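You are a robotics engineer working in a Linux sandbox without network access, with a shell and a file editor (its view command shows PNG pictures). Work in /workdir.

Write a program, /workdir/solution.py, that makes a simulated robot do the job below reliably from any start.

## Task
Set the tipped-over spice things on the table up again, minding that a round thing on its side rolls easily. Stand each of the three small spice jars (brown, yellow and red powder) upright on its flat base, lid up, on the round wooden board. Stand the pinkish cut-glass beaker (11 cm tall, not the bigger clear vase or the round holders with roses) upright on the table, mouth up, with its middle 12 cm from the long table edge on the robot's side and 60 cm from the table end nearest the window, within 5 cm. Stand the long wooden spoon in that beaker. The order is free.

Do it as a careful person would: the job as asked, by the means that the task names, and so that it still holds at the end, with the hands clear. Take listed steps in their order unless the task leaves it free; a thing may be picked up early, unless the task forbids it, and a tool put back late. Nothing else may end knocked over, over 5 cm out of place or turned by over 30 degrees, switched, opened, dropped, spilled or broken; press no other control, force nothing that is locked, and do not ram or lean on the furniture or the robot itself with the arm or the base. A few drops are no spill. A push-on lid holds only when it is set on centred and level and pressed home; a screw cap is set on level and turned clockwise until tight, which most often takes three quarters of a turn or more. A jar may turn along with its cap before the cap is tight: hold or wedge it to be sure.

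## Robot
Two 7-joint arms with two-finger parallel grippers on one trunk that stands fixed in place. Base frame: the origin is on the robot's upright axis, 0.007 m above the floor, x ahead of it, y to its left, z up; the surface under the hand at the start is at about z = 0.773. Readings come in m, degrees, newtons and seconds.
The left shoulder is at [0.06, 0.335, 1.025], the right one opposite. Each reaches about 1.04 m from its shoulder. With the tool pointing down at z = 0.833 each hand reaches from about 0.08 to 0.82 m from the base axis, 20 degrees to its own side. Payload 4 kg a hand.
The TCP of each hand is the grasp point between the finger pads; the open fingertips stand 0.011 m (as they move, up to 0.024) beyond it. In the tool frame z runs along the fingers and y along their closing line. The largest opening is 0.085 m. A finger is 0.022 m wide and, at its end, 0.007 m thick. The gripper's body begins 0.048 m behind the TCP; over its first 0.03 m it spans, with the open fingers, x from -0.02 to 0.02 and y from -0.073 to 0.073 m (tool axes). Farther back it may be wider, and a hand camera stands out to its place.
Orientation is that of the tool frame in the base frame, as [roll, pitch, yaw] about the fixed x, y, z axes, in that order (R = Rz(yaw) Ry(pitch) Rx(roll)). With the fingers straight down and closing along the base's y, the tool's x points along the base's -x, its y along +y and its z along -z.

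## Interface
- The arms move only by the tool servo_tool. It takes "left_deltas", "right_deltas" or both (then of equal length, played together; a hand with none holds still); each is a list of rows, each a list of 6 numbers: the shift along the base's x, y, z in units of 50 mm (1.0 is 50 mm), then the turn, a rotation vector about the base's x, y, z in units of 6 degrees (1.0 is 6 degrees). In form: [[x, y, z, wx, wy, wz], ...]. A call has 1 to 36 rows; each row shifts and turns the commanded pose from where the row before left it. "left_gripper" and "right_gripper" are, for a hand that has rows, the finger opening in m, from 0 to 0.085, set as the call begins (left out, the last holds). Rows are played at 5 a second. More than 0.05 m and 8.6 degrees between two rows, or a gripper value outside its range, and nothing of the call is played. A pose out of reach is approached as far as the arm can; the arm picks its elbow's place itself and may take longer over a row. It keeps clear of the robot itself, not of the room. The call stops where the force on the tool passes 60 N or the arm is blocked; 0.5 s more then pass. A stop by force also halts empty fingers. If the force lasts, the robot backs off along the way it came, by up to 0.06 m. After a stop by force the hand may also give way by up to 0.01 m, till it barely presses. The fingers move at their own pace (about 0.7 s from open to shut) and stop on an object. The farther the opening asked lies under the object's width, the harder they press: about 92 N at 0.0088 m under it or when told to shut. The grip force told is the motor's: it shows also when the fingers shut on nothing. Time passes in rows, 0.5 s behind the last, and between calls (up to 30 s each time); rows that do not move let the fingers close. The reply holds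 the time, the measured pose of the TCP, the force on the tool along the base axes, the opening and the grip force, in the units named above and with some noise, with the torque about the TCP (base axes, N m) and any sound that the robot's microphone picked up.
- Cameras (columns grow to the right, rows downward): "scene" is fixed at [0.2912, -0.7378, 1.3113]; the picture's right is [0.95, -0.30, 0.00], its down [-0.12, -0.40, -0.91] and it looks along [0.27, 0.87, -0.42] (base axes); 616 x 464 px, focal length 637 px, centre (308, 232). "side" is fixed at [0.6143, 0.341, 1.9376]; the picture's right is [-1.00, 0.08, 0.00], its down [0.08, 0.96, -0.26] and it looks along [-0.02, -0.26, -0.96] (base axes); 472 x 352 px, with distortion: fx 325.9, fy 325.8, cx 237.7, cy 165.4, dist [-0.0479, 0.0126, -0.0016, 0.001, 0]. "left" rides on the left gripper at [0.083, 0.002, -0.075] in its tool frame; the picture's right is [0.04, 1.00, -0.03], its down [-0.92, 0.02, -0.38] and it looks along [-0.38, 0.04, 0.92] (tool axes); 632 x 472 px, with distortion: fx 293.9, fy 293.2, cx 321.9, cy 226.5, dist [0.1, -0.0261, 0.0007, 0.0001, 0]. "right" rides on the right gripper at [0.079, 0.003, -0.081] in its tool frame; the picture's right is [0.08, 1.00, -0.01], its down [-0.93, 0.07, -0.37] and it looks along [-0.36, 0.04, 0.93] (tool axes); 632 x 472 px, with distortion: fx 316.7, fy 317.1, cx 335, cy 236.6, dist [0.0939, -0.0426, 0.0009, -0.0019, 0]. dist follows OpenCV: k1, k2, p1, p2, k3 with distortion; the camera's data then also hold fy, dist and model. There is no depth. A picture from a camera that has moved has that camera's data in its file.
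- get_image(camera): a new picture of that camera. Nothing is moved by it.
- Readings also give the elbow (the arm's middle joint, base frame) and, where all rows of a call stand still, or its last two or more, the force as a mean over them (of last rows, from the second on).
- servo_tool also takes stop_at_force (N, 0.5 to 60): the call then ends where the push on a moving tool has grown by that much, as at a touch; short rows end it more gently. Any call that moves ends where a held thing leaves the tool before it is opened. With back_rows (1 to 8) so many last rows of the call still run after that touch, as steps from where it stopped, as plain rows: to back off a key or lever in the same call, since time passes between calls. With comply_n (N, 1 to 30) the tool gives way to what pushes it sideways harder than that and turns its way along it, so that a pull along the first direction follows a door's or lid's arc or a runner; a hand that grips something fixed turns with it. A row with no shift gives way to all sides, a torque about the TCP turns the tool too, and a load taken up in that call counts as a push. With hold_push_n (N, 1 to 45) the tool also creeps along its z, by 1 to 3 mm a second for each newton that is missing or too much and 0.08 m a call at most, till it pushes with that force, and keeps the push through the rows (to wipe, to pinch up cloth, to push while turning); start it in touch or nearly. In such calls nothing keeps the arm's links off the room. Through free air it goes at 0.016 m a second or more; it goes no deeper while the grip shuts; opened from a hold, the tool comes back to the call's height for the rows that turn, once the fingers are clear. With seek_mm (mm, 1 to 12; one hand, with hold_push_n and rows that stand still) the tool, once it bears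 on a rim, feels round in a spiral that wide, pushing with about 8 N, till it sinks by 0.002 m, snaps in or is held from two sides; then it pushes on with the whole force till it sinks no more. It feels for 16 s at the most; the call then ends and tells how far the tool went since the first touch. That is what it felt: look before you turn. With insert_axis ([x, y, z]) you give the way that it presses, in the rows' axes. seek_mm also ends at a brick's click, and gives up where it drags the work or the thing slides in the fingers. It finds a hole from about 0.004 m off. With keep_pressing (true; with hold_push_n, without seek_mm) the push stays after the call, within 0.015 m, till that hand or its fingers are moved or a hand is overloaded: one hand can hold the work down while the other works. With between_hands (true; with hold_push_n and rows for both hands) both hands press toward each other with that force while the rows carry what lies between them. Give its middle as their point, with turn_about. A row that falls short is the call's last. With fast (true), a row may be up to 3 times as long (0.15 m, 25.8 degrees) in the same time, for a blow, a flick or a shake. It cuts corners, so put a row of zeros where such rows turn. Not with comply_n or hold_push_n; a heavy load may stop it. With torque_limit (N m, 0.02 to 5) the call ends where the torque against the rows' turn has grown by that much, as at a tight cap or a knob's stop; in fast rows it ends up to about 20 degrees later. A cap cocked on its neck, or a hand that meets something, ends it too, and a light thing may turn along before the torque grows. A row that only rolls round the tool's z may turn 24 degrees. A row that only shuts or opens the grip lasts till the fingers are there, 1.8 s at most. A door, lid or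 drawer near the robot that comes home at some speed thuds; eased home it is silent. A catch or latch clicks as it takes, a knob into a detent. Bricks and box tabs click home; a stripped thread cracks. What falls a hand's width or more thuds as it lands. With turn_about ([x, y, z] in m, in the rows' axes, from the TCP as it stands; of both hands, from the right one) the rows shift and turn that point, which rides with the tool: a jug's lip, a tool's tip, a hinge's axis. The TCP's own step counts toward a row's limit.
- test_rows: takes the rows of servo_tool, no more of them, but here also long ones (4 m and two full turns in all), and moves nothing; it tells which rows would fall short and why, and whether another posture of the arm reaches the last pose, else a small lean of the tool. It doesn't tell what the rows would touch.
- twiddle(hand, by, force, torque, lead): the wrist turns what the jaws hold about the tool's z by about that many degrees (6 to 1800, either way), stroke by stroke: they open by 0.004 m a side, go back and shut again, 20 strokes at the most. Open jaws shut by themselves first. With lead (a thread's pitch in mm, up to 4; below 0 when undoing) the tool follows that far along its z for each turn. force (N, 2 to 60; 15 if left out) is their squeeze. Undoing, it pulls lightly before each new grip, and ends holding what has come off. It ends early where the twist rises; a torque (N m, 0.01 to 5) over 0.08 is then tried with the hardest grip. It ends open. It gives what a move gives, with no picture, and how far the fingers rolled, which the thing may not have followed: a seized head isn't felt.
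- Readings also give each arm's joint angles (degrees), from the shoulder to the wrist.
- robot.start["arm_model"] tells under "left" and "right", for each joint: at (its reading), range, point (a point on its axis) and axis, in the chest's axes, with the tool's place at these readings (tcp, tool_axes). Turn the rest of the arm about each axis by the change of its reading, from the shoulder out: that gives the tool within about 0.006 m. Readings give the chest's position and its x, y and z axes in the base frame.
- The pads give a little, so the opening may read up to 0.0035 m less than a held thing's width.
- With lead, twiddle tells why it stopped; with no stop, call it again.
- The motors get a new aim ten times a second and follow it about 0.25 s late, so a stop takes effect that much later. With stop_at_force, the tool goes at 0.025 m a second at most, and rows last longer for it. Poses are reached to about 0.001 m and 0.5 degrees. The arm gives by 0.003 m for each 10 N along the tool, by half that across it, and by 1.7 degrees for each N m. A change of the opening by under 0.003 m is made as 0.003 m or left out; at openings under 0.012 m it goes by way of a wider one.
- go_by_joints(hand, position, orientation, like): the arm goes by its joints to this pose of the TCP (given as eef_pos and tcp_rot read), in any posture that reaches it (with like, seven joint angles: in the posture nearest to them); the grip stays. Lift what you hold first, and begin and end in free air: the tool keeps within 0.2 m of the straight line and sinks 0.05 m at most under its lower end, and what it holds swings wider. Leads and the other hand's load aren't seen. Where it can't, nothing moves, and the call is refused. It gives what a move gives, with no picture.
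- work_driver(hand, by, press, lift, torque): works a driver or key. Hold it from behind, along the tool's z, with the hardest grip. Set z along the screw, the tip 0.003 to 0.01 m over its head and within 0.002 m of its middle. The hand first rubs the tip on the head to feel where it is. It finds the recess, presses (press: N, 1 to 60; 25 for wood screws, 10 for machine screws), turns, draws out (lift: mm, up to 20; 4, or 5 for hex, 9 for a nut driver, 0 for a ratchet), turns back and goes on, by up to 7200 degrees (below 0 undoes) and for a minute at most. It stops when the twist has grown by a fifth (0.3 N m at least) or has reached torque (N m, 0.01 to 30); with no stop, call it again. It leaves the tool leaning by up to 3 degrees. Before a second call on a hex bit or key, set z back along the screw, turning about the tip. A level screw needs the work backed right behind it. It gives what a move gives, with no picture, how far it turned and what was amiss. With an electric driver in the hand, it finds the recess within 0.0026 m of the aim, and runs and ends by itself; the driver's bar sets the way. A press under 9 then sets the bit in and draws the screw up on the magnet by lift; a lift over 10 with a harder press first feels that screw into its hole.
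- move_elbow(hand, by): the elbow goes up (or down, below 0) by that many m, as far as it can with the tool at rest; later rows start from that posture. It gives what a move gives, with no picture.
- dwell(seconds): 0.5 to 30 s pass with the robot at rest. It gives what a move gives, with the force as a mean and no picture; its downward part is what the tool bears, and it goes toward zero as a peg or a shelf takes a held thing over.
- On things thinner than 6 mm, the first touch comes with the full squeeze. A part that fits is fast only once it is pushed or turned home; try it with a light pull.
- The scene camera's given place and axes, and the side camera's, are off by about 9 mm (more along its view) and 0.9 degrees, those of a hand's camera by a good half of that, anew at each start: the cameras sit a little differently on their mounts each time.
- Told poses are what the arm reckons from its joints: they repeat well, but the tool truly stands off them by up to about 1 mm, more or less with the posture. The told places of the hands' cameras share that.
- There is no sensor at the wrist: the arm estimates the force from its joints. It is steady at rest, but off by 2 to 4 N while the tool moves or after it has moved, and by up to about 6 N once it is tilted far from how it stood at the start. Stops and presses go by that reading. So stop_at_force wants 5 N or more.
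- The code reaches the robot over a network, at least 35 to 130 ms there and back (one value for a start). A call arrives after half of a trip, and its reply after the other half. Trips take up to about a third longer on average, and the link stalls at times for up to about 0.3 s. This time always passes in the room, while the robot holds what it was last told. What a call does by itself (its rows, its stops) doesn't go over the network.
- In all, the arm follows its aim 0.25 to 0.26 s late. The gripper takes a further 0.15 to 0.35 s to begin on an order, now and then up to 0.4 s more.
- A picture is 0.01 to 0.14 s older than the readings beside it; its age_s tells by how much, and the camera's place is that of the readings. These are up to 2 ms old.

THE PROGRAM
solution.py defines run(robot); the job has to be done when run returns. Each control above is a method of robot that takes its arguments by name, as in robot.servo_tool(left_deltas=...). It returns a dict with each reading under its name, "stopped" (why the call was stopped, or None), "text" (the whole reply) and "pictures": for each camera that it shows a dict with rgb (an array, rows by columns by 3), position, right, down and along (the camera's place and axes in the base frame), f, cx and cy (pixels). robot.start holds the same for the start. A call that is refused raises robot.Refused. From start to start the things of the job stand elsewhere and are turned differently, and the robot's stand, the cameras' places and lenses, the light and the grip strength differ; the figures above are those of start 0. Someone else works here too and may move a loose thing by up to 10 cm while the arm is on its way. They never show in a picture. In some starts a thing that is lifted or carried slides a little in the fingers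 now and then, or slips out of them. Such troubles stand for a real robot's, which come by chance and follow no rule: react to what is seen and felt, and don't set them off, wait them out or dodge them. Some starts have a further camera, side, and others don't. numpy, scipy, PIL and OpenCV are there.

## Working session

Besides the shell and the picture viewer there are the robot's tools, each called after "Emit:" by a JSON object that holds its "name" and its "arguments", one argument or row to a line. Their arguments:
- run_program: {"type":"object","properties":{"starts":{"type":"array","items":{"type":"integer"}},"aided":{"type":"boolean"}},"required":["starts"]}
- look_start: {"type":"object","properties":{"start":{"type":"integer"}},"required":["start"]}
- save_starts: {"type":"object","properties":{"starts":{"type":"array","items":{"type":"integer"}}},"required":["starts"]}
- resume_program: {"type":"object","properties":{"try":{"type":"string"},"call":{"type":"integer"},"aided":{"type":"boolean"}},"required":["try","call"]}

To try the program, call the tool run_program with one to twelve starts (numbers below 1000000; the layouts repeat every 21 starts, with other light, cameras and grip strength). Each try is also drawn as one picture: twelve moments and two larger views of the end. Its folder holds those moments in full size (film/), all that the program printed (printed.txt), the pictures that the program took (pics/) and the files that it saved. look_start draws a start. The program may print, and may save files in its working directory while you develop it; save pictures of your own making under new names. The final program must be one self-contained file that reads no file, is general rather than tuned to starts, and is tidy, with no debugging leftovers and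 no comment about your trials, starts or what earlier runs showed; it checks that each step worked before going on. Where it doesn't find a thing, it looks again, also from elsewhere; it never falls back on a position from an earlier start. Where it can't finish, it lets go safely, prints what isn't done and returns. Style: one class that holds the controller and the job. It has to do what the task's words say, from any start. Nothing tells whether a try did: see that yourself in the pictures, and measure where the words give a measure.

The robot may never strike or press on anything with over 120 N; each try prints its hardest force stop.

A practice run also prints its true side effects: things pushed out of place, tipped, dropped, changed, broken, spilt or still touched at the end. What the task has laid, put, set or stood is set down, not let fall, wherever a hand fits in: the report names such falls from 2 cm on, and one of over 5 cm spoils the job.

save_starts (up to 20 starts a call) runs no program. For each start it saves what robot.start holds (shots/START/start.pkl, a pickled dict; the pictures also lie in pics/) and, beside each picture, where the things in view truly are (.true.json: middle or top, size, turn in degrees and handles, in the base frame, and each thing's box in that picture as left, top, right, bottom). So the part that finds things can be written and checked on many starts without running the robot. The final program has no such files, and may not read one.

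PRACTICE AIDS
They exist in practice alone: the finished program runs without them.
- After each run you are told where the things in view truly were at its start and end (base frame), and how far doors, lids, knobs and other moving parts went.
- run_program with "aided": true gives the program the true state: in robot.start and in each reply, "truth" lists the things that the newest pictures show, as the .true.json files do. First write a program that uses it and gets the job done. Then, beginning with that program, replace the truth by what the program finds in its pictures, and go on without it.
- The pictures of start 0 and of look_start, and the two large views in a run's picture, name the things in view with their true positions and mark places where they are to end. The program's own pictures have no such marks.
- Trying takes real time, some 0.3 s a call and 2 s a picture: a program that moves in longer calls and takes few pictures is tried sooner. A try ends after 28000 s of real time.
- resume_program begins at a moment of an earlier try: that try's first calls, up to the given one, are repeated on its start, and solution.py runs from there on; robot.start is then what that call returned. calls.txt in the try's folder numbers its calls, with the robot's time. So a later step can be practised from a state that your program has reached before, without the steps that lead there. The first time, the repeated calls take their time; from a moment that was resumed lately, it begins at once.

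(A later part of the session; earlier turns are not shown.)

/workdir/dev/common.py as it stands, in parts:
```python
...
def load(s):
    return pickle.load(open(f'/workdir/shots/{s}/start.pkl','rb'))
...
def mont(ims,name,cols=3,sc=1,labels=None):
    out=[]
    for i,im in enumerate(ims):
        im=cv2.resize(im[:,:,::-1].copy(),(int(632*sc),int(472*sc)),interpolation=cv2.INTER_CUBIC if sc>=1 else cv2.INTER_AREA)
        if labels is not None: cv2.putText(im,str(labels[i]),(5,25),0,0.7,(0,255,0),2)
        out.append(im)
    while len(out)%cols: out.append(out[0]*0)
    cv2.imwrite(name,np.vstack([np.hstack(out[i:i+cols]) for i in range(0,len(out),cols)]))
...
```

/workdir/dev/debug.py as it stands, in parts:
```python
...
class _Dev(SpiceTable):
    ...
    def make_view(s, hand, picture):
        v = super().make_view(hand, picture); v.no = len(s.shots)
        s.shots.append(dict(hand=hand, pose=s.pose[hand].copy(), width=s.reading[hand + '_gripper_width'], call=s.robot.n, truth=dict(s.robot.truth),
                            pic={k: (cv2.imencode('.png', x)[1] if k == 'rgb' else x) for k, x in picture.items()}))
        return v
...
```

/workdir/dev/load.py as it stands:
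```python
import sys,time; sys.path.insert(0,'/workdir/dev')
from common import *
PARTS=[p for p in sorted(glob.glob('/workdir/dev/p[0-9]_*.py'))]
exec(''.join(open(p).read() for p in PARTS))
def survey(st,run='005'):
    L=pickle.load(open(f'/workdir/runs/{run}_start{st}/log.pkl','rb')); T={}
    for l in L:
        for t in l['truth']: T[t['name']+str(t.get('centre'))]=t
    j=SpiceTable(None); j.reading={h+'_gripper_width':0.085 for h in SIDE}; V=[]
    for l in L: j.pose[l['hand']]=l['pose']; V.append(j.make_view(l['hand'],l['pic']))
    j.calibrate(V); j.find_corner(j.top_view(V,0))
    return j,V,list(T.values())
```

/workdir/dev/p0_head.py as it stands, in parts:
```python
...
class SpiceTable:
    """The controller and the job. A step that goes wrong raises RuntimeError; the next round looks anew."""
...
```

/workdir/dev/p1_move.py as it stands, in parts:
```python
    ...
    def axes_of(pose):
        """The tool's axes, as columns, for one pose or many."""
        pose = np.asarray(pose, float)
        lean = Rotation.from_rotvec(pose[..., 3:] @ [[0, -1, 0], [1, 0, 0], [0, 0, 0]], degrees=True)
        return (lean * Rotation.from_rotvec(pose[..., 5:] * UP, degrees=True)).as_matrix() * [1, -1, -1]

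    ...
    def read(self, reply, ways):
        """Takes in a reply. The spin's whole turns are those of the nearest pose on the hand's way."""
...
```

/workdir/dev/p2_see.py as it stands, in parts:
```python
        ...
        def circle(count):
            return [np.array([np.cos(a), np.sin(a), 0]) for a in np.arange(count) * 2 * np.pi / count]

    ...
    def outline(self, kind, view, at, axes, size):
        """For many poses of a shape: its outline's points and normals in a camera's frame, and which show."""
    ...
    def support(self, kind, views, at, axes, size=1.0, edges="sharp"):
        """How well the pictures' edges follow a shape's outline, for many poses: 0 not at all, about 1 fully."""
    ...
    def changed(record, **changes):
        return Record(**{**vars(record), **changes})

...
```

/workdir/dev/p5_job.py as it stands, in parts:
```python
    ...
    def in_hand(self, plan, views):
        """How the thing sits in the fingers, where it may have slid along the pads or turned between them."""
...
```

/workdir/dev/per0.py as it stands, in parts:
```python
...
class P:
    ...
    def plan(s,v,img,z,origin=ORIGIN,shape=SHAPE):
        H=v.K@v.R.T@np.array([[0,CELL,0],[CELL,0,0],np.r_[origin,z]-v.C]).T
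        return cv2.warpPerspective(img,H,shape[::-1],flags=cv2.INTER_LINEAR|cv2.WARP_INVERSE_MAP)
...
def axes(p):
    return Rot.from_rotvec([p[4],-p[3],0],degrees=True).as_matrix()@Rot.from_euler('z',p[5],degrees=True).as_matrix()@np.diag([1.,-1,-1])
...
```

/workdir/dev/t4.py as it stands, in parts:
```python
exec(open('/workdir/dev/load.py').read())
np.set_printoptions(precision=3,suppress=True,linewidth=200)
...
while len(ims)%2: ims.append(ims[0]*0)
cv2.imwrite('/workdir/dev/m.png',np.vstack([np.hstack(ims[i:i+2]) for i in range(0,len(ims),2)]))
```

View /workdir/runs/006_start0/film.png

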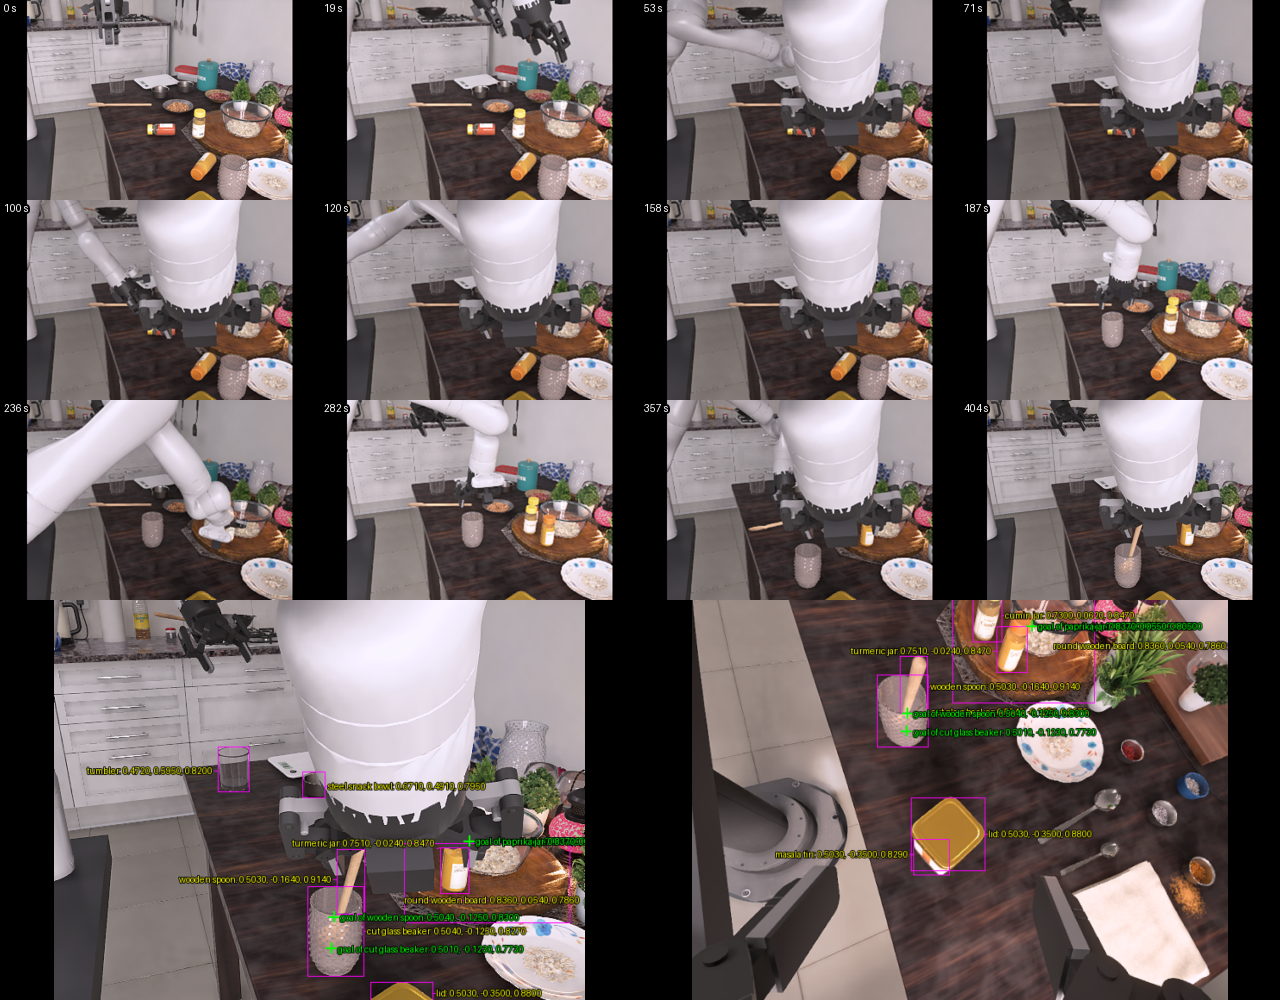

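```bash
cd /workdir && cut -c1-230 runs/006_start0/dbg.txt | grep -v "^     \(cup\|bowl\)" | awk '/^SURVEY/{n++} !(n>1 && n<7 && /^     /)'
```

```text
  # 1 servo 5.0 l n21 [0.45  0.419 1.12 ] F[ 1. -1.  3.] w0.0853 g0.0 q[-38  11   6  94 -41  86 122] e1.44  
  # 2 servo 9.8 r n21 [ 0.451 -0.42   1.12 ] F[2. 0. 1.] w0.0853 g0.1 q[-14  12  36  95 -46  90 126] e1.44  
  # 3 go_by 12.2 r n0 [ 0.45 -0.42  1.12] F[ 4. -0. -0.] w0.0853 g0.2 q[-41  11   2  94 -41  85 121] e1.44  
SURVEY 2 table 0.7735 place [ 0.503 -0.125  0.773] board [0.83  0.048 0.773] 1.0385 0.4113
     jar [0.678 0.044 0.849] ax[0. 0. 1.] sz1.00 sc0.87 ~cumin jar [0 0 2]
     jar [ 0.625 -0.115  0.795] ax[-0.76 -0.64  0.  ] sz1.00 sc0.85 ~turmeric jar [ 0 -2  0]
     jar [0.568 0.135 0.795] ax[-0.96  0.27  0.  ] sz1.00 sc0.83 ~paprika jar [0 0 0]
     beaker [ 0.653 -0.229  0.829] ax[0. 0. 1.] sz1.00 sc0.64 ~cut glass beaker [ 1 -2  1]
     spoon [0.457 0.432 0.779] ax[ 0.97 -0.25  0.  ] sz1.00 sc0.92 ~wooden spoon [-1  0 -1]
PLAN jar left 1.1 0.066 [  0.678   0.044   0.864  11.647 -43.467 -75.   ] [ 0.731  0.062  0.863 45.    -0.     0.   ]
  # 22 servo 39.7 l n16 [0.662 0.101 0.923] F[2. 0. 4.] w0.0662 g0.1 q[ 22  47  37  83 -78  73 116] e1.31  
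REFIT 12 jar [0.676 0.047 0.849] ax[0. 0. 1.] sz1.00 sc0.82 ~cumin jar [0 1 2] moved [-1  2  0]
  # 24 servo 44.0 l n5 [0.676 0.047 0.864] F[1. 1. 5.] w0.0662 g0.1 q[ 25  54  34  81 -84  67 117] e1.27  
  # 25 servo 46.1 l n5 [0.676 0.047 0.865] F[2. 0. 4.] w0.0418 g35.0 q[ 25  54  34  81 -84  67 117] e1.27  
  # 27 servo 53.2 l n32 [0.733 0.061 0.88 ] F[-2. -1.  3.] w0.0418 g35.1 q[ 63  59  62  90 -78  23  28] e1.23  
INHAND 13 jar [0.734 0.06  0.865] ax[-0.02  0.    1.  ] sz1.00 sc0.76 ~cumin jar [1 0 2] | assumed jar [0.733 0.061 0.866] ax[-0.  0.  1.] sz1.00 sc0.87 ~cumin jar [0 1 3]
  # 30 servo 54.6 l n3 [0.73  0.062 0.881] F[-1. -1.  2.] w0.0418 g35.2 q[ 63  60  63  89 -75  25  25] e1.23  
  # 31 servo 57.1 l n20 [0.731 0.063 0.866] F[ 0. -0.  7.] w0.0418 g35.2 q[ 62  60  60  90 -79  22  29] e1.23 stopped in row 8 (left hand): the force on the tool changed by as much as was asked; the commanded pose now lies on the 
  # 32 servo 59.3 l n5 [0.731 0.063 0.866] F[ 0. -0.  7.] w0.0659 g0.2 q[ 62  60  60  90 -79  22  29] e1.23  
  # 33 servo 61.9 l n10 [0.671 0.063 0.927] F[-0. -1.  5.] w0.0659 g0.0 q[ 71  52  67  98 -71  24  24] e1.28  
  # 34 servo 66.3 l n19 [0.45  0.42  1.121] F[ 1. -1.  4.] w0.085 g0.1 q[  6  17  65  95 -51  99 133] e1.42  
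  # 35 go_by 69.9 l n0 [0.45 0.42 1.12] F[ 2. -0.  3.] w0.085 g0.1 q[-42  11   0  94 -40  85 120] e1.44  
  # 36 servo 71.5 r n5 [ 0.45  -0.42   1.121] F[2. 0. 1.] w0.0853 g0.0 q[ -3  14  50  95 -48  94 129] e1.43  
  # 37 go_by 74.5 r n0 [ 0.45 -0.42  1.12] F[ 3. -0. -0.] w0.0853 g0.1 q[-40  11   3  94 -41  85 121] e1.44  
SURVEY 15 table 0.7735 place [ 0.503 -0.125  0.773] board [0.84  0.052 0.773] 1.0566 0.4616
PLAN jar left 3.4 0.066 [  0.554   0.139   0.801  33.713  -9.405 -15.587] [  0.768   0.133   0.863  27.5   -47.631 120.   ]
  # 56 servo 99.8 l n17 [0.507 0.152 0.871] F[-1. -2.  3.] w0.0659 g0.1 q[ 27  24   3 131 -20 -10  12] e1.41  
REFIT 25 jar [0.567 0.136 0.795] ax[-0.96  0.28  0.  ] sz1.00 sc1.00 ~paprika jar [0 0 0] moved [0 0 0]
  # 58 servo 104.2 l n5 [0.553 0.14  0.8  ] F[ 0. -0.  4.] w0.0659 g0.2 q[ 21  38  -2 124 -16 -18  10] e1.35  
  # 59 servo 106.4 l n5 [0.553 0.14  0.801] F[ 0. -0.  4.] w0.0428 g44.3 q[ 21  38  -2 124 -16 -18  10] e1.35  
  # 61 servo 113.5 l n32 [0.767 0.133 0.881] F[ 1. -2.  3.] w0.0428 g45.5 q[-16  58 -27  75 -51  33 -72] e1.25  
INHAND 26 jar [0.771 0.128 0.867] ax[ 0. -0.  1.] sz1.00 sc0.60 ~paprika jar [0 0 1] | assumed jar [0.77  0.127 0.866] ax[-0.  0.  1.] sz1.00 sc0.83 ~paprika jar [0 0 1]
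  # 64 servo 114.8 l n3 [0.769 0.133 0.88 ] F[ 2. -2.  2.] w0.0428 g44.5 q[-16  59 -27  75 -51  34 -73] e1.24  
  # 65 servo 117.8 l n20 [0.769 0.133 0.863] F[ 1. -2.  6.] w0.0428 g45.5 q[-16  60 -28  75 -52  32 -70] e1.23 stopped in row 11 (left hand): the force on the tool changed by as much as was asked; the commanded pose now lies on th
  # 66 servo 120.0 l n5 [0.769 0.133 0.863] F[ 1. -2.  6.] w0.0659 g0.0 q[-16  60 -28  75 -52  32 -70] e1.23  
  # 67 servo 122.5 l n10 [0.733 0.193 0.911] F[ 2. -1.  3.] w0.0659 g0.0 q[-24  53 -28  82 -51  38 -70] e1.28  
  # 68 servo 129.5 l n32 [0.449 0.42  1.121] F[ 1. -0.  5.] w0.085 g0.0 q[-94  28 -77  93 -13  71  93] e1.40  
  # 69 go_by 133.7 l n0 [0.45 0.42 1.12] F[1. 0. 4.] w0.085 g0.0 q[-44  11  -1  94 -40  85 120] e1.44  
  # 70 servo 135.2 r n5 [ 0.45 -0.42  1.12] F[ 3. -1.  1.] w0.0853 g0.0 q[ -3  13  50  95 -48  93 129] e1.43  
  # 71 go_by 138.2 r n0 [ 0.45 -0.42  1.12] F[ 2. -0.  0.] w0.0853 g0.1 q[-42  11   0  94 -40  85 120] e1.44  
SURVEY 28 table 0.7735 place [ 0.503 -0.125  0.773] board [0.833 0.048 0.773] 1.0403 0.429
PLAN beaker right 4.2 0.085 [ 0.653 -0.229  0.874 25.    -0.     0.   ] [ 0.52   0.08   0.874  0.    25.    90.   ]
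  # 90 servo 162.3 r n18 [ 0.618 -0.229  0.951] F[2. 2. 2.] w0.0853 g0.1 q[ 50  33  57 100 -41  40  23] e1.37  
REFIT 38 beaker [ 0.652 -0.226  0.829] ax[0. 0. 1.] sz1.00 sc0.68 ~cut glass beaker [0 0 1] moved [0 2 0]
  # 92 servo 166.8 r n5 [ 0.652 -0.226  0.874] F[ 1. -0.  1.] w0.0853 g0.1 q[ 42  42  47  99 -51  32  30] e1.33  
  # 93 servo 169.2 r n5 [ 0.652 -0.226  0.874] F[ 1. -1.  2.] w0.0749 g80.7 q[ 42  42  47  99 -51  32  30] e1.33  
  # 95 servo 177.1 r n36 [0.511 0.04  0.891] F[ 2.  1. -4.] w0.0749 g80.5 q[ 39  38  18  89 -43  51  89] e1.35  
  # 96 servo 178.8 r n6 [0.52 0.08 0.89] F[ 1.  1. -2.] w0.0749 g79.5 q[ 40  41  16  82 -43  52  86] e1.34  
INHAND 39 beaker [0.521 0.078 0.846] ax[0.   0.06 1.  ] sz1.00 sc0.58 ~cut glass beaker [ 1 -2  2] | assumed beaker [0.519 0.08  0.845] ax[ 0. -0.  1.] sz1.00 sc0.63 ~cut glass beaker [ 0 -1  1]
  # 99 servo 180.2 r n3 [0.519 0.078 0.889] F[ 1.  1. -3.] w0.0749 g80.3 q[ 38  40  14  85 -46  50  91] e1.34  
  # 100 servo 182.6 r n20 [0.518 0.079 0.875] F[ 2.  2. -0.] w0.0749 g79.9 q[ 37  41  12  86 -47  48  93] e1.34 stopped in row 8 (right hand): the force on the tool changed by as much as was asked; the commanded pose now lies on t
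  # 101 servo 184.8 r n5 [0.518 0.079 0.875] F[2. 2. 1.] w0.085 g0.1 q[ 37  41  12  86 -47  48  93] e1.34  
  # 102 servo 187.4 r n10 [0.518 0.038 0.95 ] F[ 1.  1. -2.] w0.085 g0.1 q[ 34  34  14  86 -42  56  89] e1.37  
  # 103 servo 188.9 l n5 [0.45 0.42 1.12] F[ 1. -0.  4.] w0.085 g0.0 q[ -3  13  50  95 -48  93 129] e1.43  
  # 104 go_by 191.9 l n0 [0.45 0.42 1.12] F[ 1. -0.  3.] w0.085 g0.0 q[-42  11   0  94 -40  85 120] e1.44  
  # 105 servo 195.8 r n17 [ 0.449 -0.419  1.12 ] F[1. 0. 1.] w0.085 g0.0 q[-12  12  38  95 -46  91 127] e1.44  
  # 106 go_by 198.3 r n0 [ 0.45 -0.42  1.12] F[ 1. -1. -1.] w0.085 g0.2 q[-42  11   0  94 -40  85 120] e1.44  
SURVEY 41 table 0.7735 place [ 0.503 -0.125  0.773] board [0.834 0.049 0.773] 1.0425 0.4348
PLAN jar right 2.7 0.066 [ 0.614 -0.124  0.801 26.9   22.392 39.775] [   0.748   -0.029    0.863   38.891   38.891 -135.   ]
  # 125 servo 222.3 r n15 [ 0.577 -0.156  0.871] F[ 0. -0.  1.] w0.0659 g0.0 q[ 27  31  26 117 -89  30 111] e1.38  
REFIT 51 jar [ 0.625 -0.115  0.795] ax[-0.77 -0.64  0.  ] sz1.00 sc0.95 ~turmeric jar [-1 -3  0] moved [0 0 0]
  # 127 servo 226.7 r n5 [ 0.614 -0.124  0.8  ] F[ 0. -1.  2.] w0.0659 g0.0 q[  28   44   23  111 -103   30  120] e1.32  
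  # 128 servo 228.9 r n5 [ 0.614 -0.124  0.801] F[ 0. -1.  3.] w0.0421 g41.3 q[  28   44   23  111 -103   30  120] e1.32  
  # 130 servo 236.0 r n32 [ 0.748 -0.029  0.88 ] F[ 2.  0. -2.] w0.0421 g41.0 q[   3   51  -16   90 -113   17  -36] e1.29  
INHAND 52 jar [ 0.753 -0.023  0.866] ax[0.02 0.02 1.  ] sz1.00 sc0.60 ~turmeric jar [1 0 2] | assumed jar [ 0.752 -0.025  0.866] ax[-0. -0.  1.] sz1.00 sc0.84 ~turmeric jar [ 0 -1  2]
  # 133 servo 237.3 r n3 [ 0.746 -0.031  0.88 ] F[ 1.  1. -1.] w0.0421 g41.4 q[   4   51  -13   91 -118   22  -32] e1.29  
  # 134 servo 240.2 r n20 [ 0.746 -0.031  0.864] F[ 2. -1.  4.] w0.0421 g41.0 q[   5   52  -12   91 -121   23  -29] e1.28 stopped in row 10 (right hand): the force on the tool changed by as much as was asked; the commanded pose no
  # 135 servo 242.4 r n5 [ 0.746 -0.031  0.864] F[ 2. -0.  4.] w0.0662 g0.1 q[   5   52  -12   91 -121   23  -29] e1.28  
  # 136 servo 244.9 r n10 [ 0.696 -0.082  0.91 ] F[3. 0. 2.] w0.0662 g0.0 q[   0   42  -12  103 -117   27  -30] e1.33  
  # 137 servo 246.4 l n5 [0.451 0.419 1.12 ] F[ 2. -1.  5.] w0.085 g0.1 q[ -3  14  50  95 -48  94 129] e1.43  
  # 138 go_by 249.4 l n0 [0.45 0.42 1.12] F[ 1. -2.  4.] w0.085 g0.1 q[-42  11   1  94 -40  85 120] e1.44  
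  # 139 servo 256.8 r n34 [ 0.45  -0.42   1.121] F[2. 2. 0.] w0.0853 g0.1 q[-55  12 -14  93 -37  83 118] e1.44  
SURVEY 54 table 0.7735 place [ 0.503 -0.125  0.773] board [0.84  0.052 0.773] 1.0587 0.4265
PLAN beaker right 0.1 0.085 [  0.519   0.085   0.874   0.     25.    -90.   ] [  0.503  -0.125   0.874 -12.5    21.651 -60.   ]
  # 158 servo 282.3 r n28 [0.52  0.05  0.952] F[ 1. -0. -0.] w0.0853 g0.1 q[ 50  38  38  82 -51  66 -88] e1.35  
REFIT 64 beaker [0.518 0.085 0.829] ax[0. 0. 1.] sz1.00 sc0.65 ~cut glass beaker [ 0 -1  1] moved [-1  0  0]
  # 160 servo 286.8 r n5 [0.518 0.084 0.873] F[ 2. -0.  2.] w0.0853 g0.2 q[ 51  45  35  84 -58  58 -83] e1.32  
  # 161 servo 288.9 r n5 [0.518 0.084 0.874] F[ 2. -2.  3.] w0.0749 g78.8 q[ 51  45  35  84 -58  58 -83] e1.32  
  # 163 servo 296.1 r n32 [ 0.504 -0.125  0.889] F[-0.  1. -4.] w0.0749 g79.4 q[ 29  41  33  88 -44  75 -41] e1.34  
INHAND 65 beaker [ 0.502 -0.124  0.842] ax[ 0.01 -0.01  1.  ] sz1.00 sc0.56 ~cut glass beaker [0 0 0] | assumed beaker [ 0.504 -0.125  0.844] ax[-0.  0.  1.] sz1.00 sc0.66 ~cut glass beaker [ 0 -1  1]
  # 166 servo 297.4 r n3 [ 0.504 -0.126  0.892] F[ 0.  2. -4.] w0.0749 g79.0 q[ 30  40  33  88 -44  75 -42] e1.34  
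  # 167 servo 300.5 r n20 [ 0.504 -0.125  0.874] F[ 1. -1. -2.] w0.0749 g79.7 q[ 29  42  32  89 -44  73 -41] e1.33 stopped in row 11 (right hand): the force on the tool changed by as much as was asked; the commanded pose now lies 
  # 168 servo 302.4 r n5 [ 0.504 -0.125  0.874] F[ 1. -1.  0.] w0.085 g0.0 q[ 29  42  32  89 -44  73 -41] e1.33  
  # 169 servo 305.0 r n10 [ 0.522 -0.155  0.951] F[ 2.  2. -1.] w0.085 g0.1 q[ 26  38  34  80 -40  84 -45] e1.35  
  # 170 servo 306.5 l n5 [0.45 0.42 1.12] F[ 2. -1.  5.] w0.085 g0.0 q[ -3  14  51  95 -48  94 129] e1.43  
  # 171 go_by 309.5 l n0 [0.45 0.42 1.12] F[ 1. -2.  3.] w0.085 g0.1 q[-43  11   0  94 -40  85 121] e1.44  
  # 172 servo 315.1 r n25 [ 0.45  -0.42   1.121] F[2. 1. 1.] w0.085 g0.0 q[-22  11  26  95 -44  89 125] e1.44  
  # 173 go_by 317.1 r n0 [ 0.45 -0.42  1.12] F[-0. -0.  0.] w0.085 g0.2 q[-43  11   0  94 -40  85 120] e1.44  
SURVEY 67 table 0.7735 place [ 0.503 -0.125  0.773] board [0.832 0.048 0.773] 1.0414 0.423
PLAN spoon left 0.2 0.036 [  0.478   0.427   0.8    -7.744   2.007 -14.526] [  0.505  -0.142   0.954  -0.    -69.    -90.   ]
  # 192 servo 341.7 l n19 [0.489 0.424 0.884] F[-0. -0.  2.] w0.0364 g0.0 q[ 25  44  60  95 -34  69  58] e1.32  
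REFIT 77 spoon [0.458 0.432 0.779] ax[ 0.97 -0.25  0.  ] sz1.00 sc0.93 ~wooden spoon [ 0  0 -1] moved [1 0 0]
  # 194 servo 346.2 l n5 [0.479 0.427 0.8  ] F[ 0. -1.  2.] w0.0364 g0.0 q[ 22  50  54 102 -41  58  63] e1.29  
  # 195 servo 348.5 l n5 [0.479 0.427 0.799] F[-0. -1.  2.] w0.0115 g61.0 q[ 22  50  54 102 -41  58  63] e1.29  
  # 197 servo 356.6 l n36 [0.496 0.08  0.887] F[2. 1. 0.] w0.0115 g61.8 q[ 37  38  38  98 -57  67  74] e1.35  
  # 198 servo 363.0 l n29 [ 0.507 -0.144  1.078] F[ 4. -1.  4.] w0.0115 g61.5 q[ 34  33  18  93 -90  68 121] e1.37  
INHAND 78 spoon [ 0.506 -0.162  1.057] ax[ 0.   -0.21  0.98] sz1.00 sc0.76 ~wooden spoon [ 0 -5  5] | assumed spoon [ 0.507 -0.159  1.052] ax[ 0.   -0.23  0.97] sz1.00 sc0.92 ~wooden spoon [ 1 -1  0]
REFIT 78 beaker [ 0.505 -0.126  0.829] ax[0. 0. 1.] sz1.00 sc0.81 ~cut glass beaker [ 0 -1  1] moved [0 0 0]
  # 201 servo 364.4 l n3 [ 0.506 -0.139  1.072] F[ 4. -0.  4.] w0.0115 g61.4 q[ 33  33  18  94 -90  68 121] e1.37  
  # 202 servo 372.0 l n25 [ 0.506 -0.139  0.948] F[ 2. -0.  5.] w0.0115 g61.2 q[ 31  46  15  99 -99  69 140] e1.31 stopped in row 17 (left hand): the force on the tool changed by as much as was asked; the commanded pose now lies o
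  # 203 servo 373.9 l n5 [ 0.506 -0.138  0.948] F[ 3. -0.  5.] w0.036 g0.0 q[ 31  46  15  99 -98  69 139] e1.32  
  # 204 servo 376.5 l n10 [ 0.507 -0.06   0.98 ] F[ 4. -2.  3.] w0.036 g0.1 q[ 24  40  17 103 -91  75 139] e1.34  
  # 205 servo 380.4 l n17 [0.449 0.42  1.12 ] F[ 1. -2.  4.] w0.0853 g0.0 q[ -6  13  47  95 -48  93 129] e1.43  
  # 206 go_by 383.3 l n0 [0.45 0.42 1.12] F[1. 1. 5.] w0.0853 g0.0 q[-43  11   0  94 -40  85 121] e1.44  
  # 207 servo 384.9 r n5 [ 0.449 -0.42   1.12 ] F[ 3. -1.  2.] w0.085 g0.1 q[ -2  13  51  96 -48  93 129] e1.43  
  # 208 go_by 387.9 r n0 [ 0.45 -0.42  1.12] F[ 2.  1. -1.] w0.085 g0.1 q[-43  11   0  94 -40  85 120] e1.44  
SURVEY 80 table 0.7735 place [ 0.503 -0.125  0.773] board [0.832 0.048 0.773] 1.0426 0.4174
     jar [0.731 0.061 0.849] ax[0. 0. 1.] sz1.00 sc0.81 ~cumin jar [1 0 2]
     jar [ 0.753 -0.026  0.847] ax[0. 0. 1.] sz1.00 sc0.77 ~turmeric jar [ 2 -2  0]
     jar [0.773 0.126 0.849] ax[0. 0. 1.] sz1.00 sc0.68 ~paprika jar [1 0 1]
     beaker [ 0.505 -0.126  0.829] ax[0. 0. 1.] sz1.00 sc0.61 ~cut glass beaker [ 1 -1  1]
     spoon [ 0.503 -0.172  0.924] ax[-0.01 -0.42  0.91] sz1.00 sc0.72 ~wooden spoon [ 0 -8 10]
```

```bash
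cd /workdir && cat >> dev/load.py <<'EOF'
np.set_printoptions(precision=3,suppress=True,linewidth=200)
class Run:
    def __init__(s,name):
        s.L=pickle.load(open(f'/workdir/runs/{name}/log.pkl','rb')); s.j=j=SpiceTable(None); s.events=s.L['events']
        for k in ('seat','white','table_z','corner','table_axes'): setattr(j,k,s.L[k])
    def view(s,n):
        l=s.L['shots'][n]; p=dict(l['pic']); p['rgb']=cv2.imdecode(p['rgb'],1)
        s.j.pose[l['hand']]=l['pose']; s.j.reading={**(s.j.reading or {}),l['hand']+'_gripper_width':l['width']}
        v=s.j.make_view(l['hand'],p); v.truth=l['truth']; return v
    def views(s,ns): return [s.view(n) for n in ns]
def draw(j,v,things,sc=1):
    im=cv2.resize(np.uint8(255*np.clip(v.rgb,0,1)),None,fx=sc,fy=sc,interpolation=cv2.INTER_CUBIC)
    for t,c in things:
        s,n,sh=j.outline(t.kind,v,t.at[None],t.axes[None],np.array([t.size]))
        for p in (s[0]@v.lens[:2].T/s[0][:,2:])[sh[0]]:
            if abs(p).max()<3000: cv2.circle(im,tuple(int(x) for x in np.rint((p+0.5)*sc-0.5)),1,c,-1)
    return im
EOF
cat > dev/t5.py <<'EOF'
exec(open('/workdir/dev/load.py').read())
r=Run(sys.argv[1]); j=r.j; ims=[]
for e in r.events:
    if e[0]=='inhand':
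        V=r.views(e[1]); plan=e[2]
        pose = j.pose[plan.hand]; axes = j.axes_of(pose) @ plan.grasp.axes.T
        held = j.changed(plan.thing, at=pose[:3] - axes @ plan.grasp.at, axes=axes)
        f=j.in_hand(plan,V)
        print(held.kind,[j.support(held.kind,[v],held.at[None],held.axes,held.size) for v in V],j.support(held.kind,V,held.at[None],held.axes,held.size),f.score)
        ims+=[draw(j,v,[(held,(0,255,0)),(f,(255,0,0))]) for v in V]
mont(ims,'/workdir/dev/m.png',4,0.75)
EOF
python dev/t5.py 006_start0; grep "PLAN\|test\|Look" runs/006_start15/dbg.txt | cut -c1-250
```

```text
jar [array([0.243]), array([0.678])] [0.591] 0.7657537344630091
jar [array([0.546]), array([0.293])] [0.458] 0.5999974196519309
beaker [array([0.45]), array([0.344])] [0.419] 0.5898487170537313
jar [array([0.482]), array([0.489])] [0.485] 0.6048820339865926
beaker [array([0.468]), array([0.292])] [0.357] 0.55572661899385
spoon [array([0.197]), array([0.766])] [0.573] 0.767309637630687
PLAN jar left 2.8 0.066 [   0.571    0.099    0.809   34.56     5.533 -170.904] [  0.78    0.153   0.871  47.631 -27.5   -30.   ]
PLAN jar left 3.9 0.066 [  0.601   0.258   0.809  32.574 -12.805 -21.46 ] [   0.809    0.06     0.871   53.126   14.235 -165.   ]
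PLAN beaker right 4.0 0.085 [ 0.727 -0.146  0.884 25.    -0.     0.   ] [ 0.61  -0.46   0.884 25.    -0.     0.   ]
PLAN jar right 23.8 0.066 [ 0.618 -0.098  0.809 25.678 23.783 42.806] [   0.796    0.204    0.871   27.5     47.631 -120.   ]
PLAN beaker right 0.2 0.085 [  0.614  -0.46    0.884  -0.    -25.    -90.   ] [ 0.569 -0.052  0.884 25.    -0.     0.   ]
PLAN spoon left 0.3 0.036 [ 0.52   0.185  0.807  7.881 -1.376 -9.907] [  0.576  -0.071   0.966  11.982 -67.952 100.   ]
```

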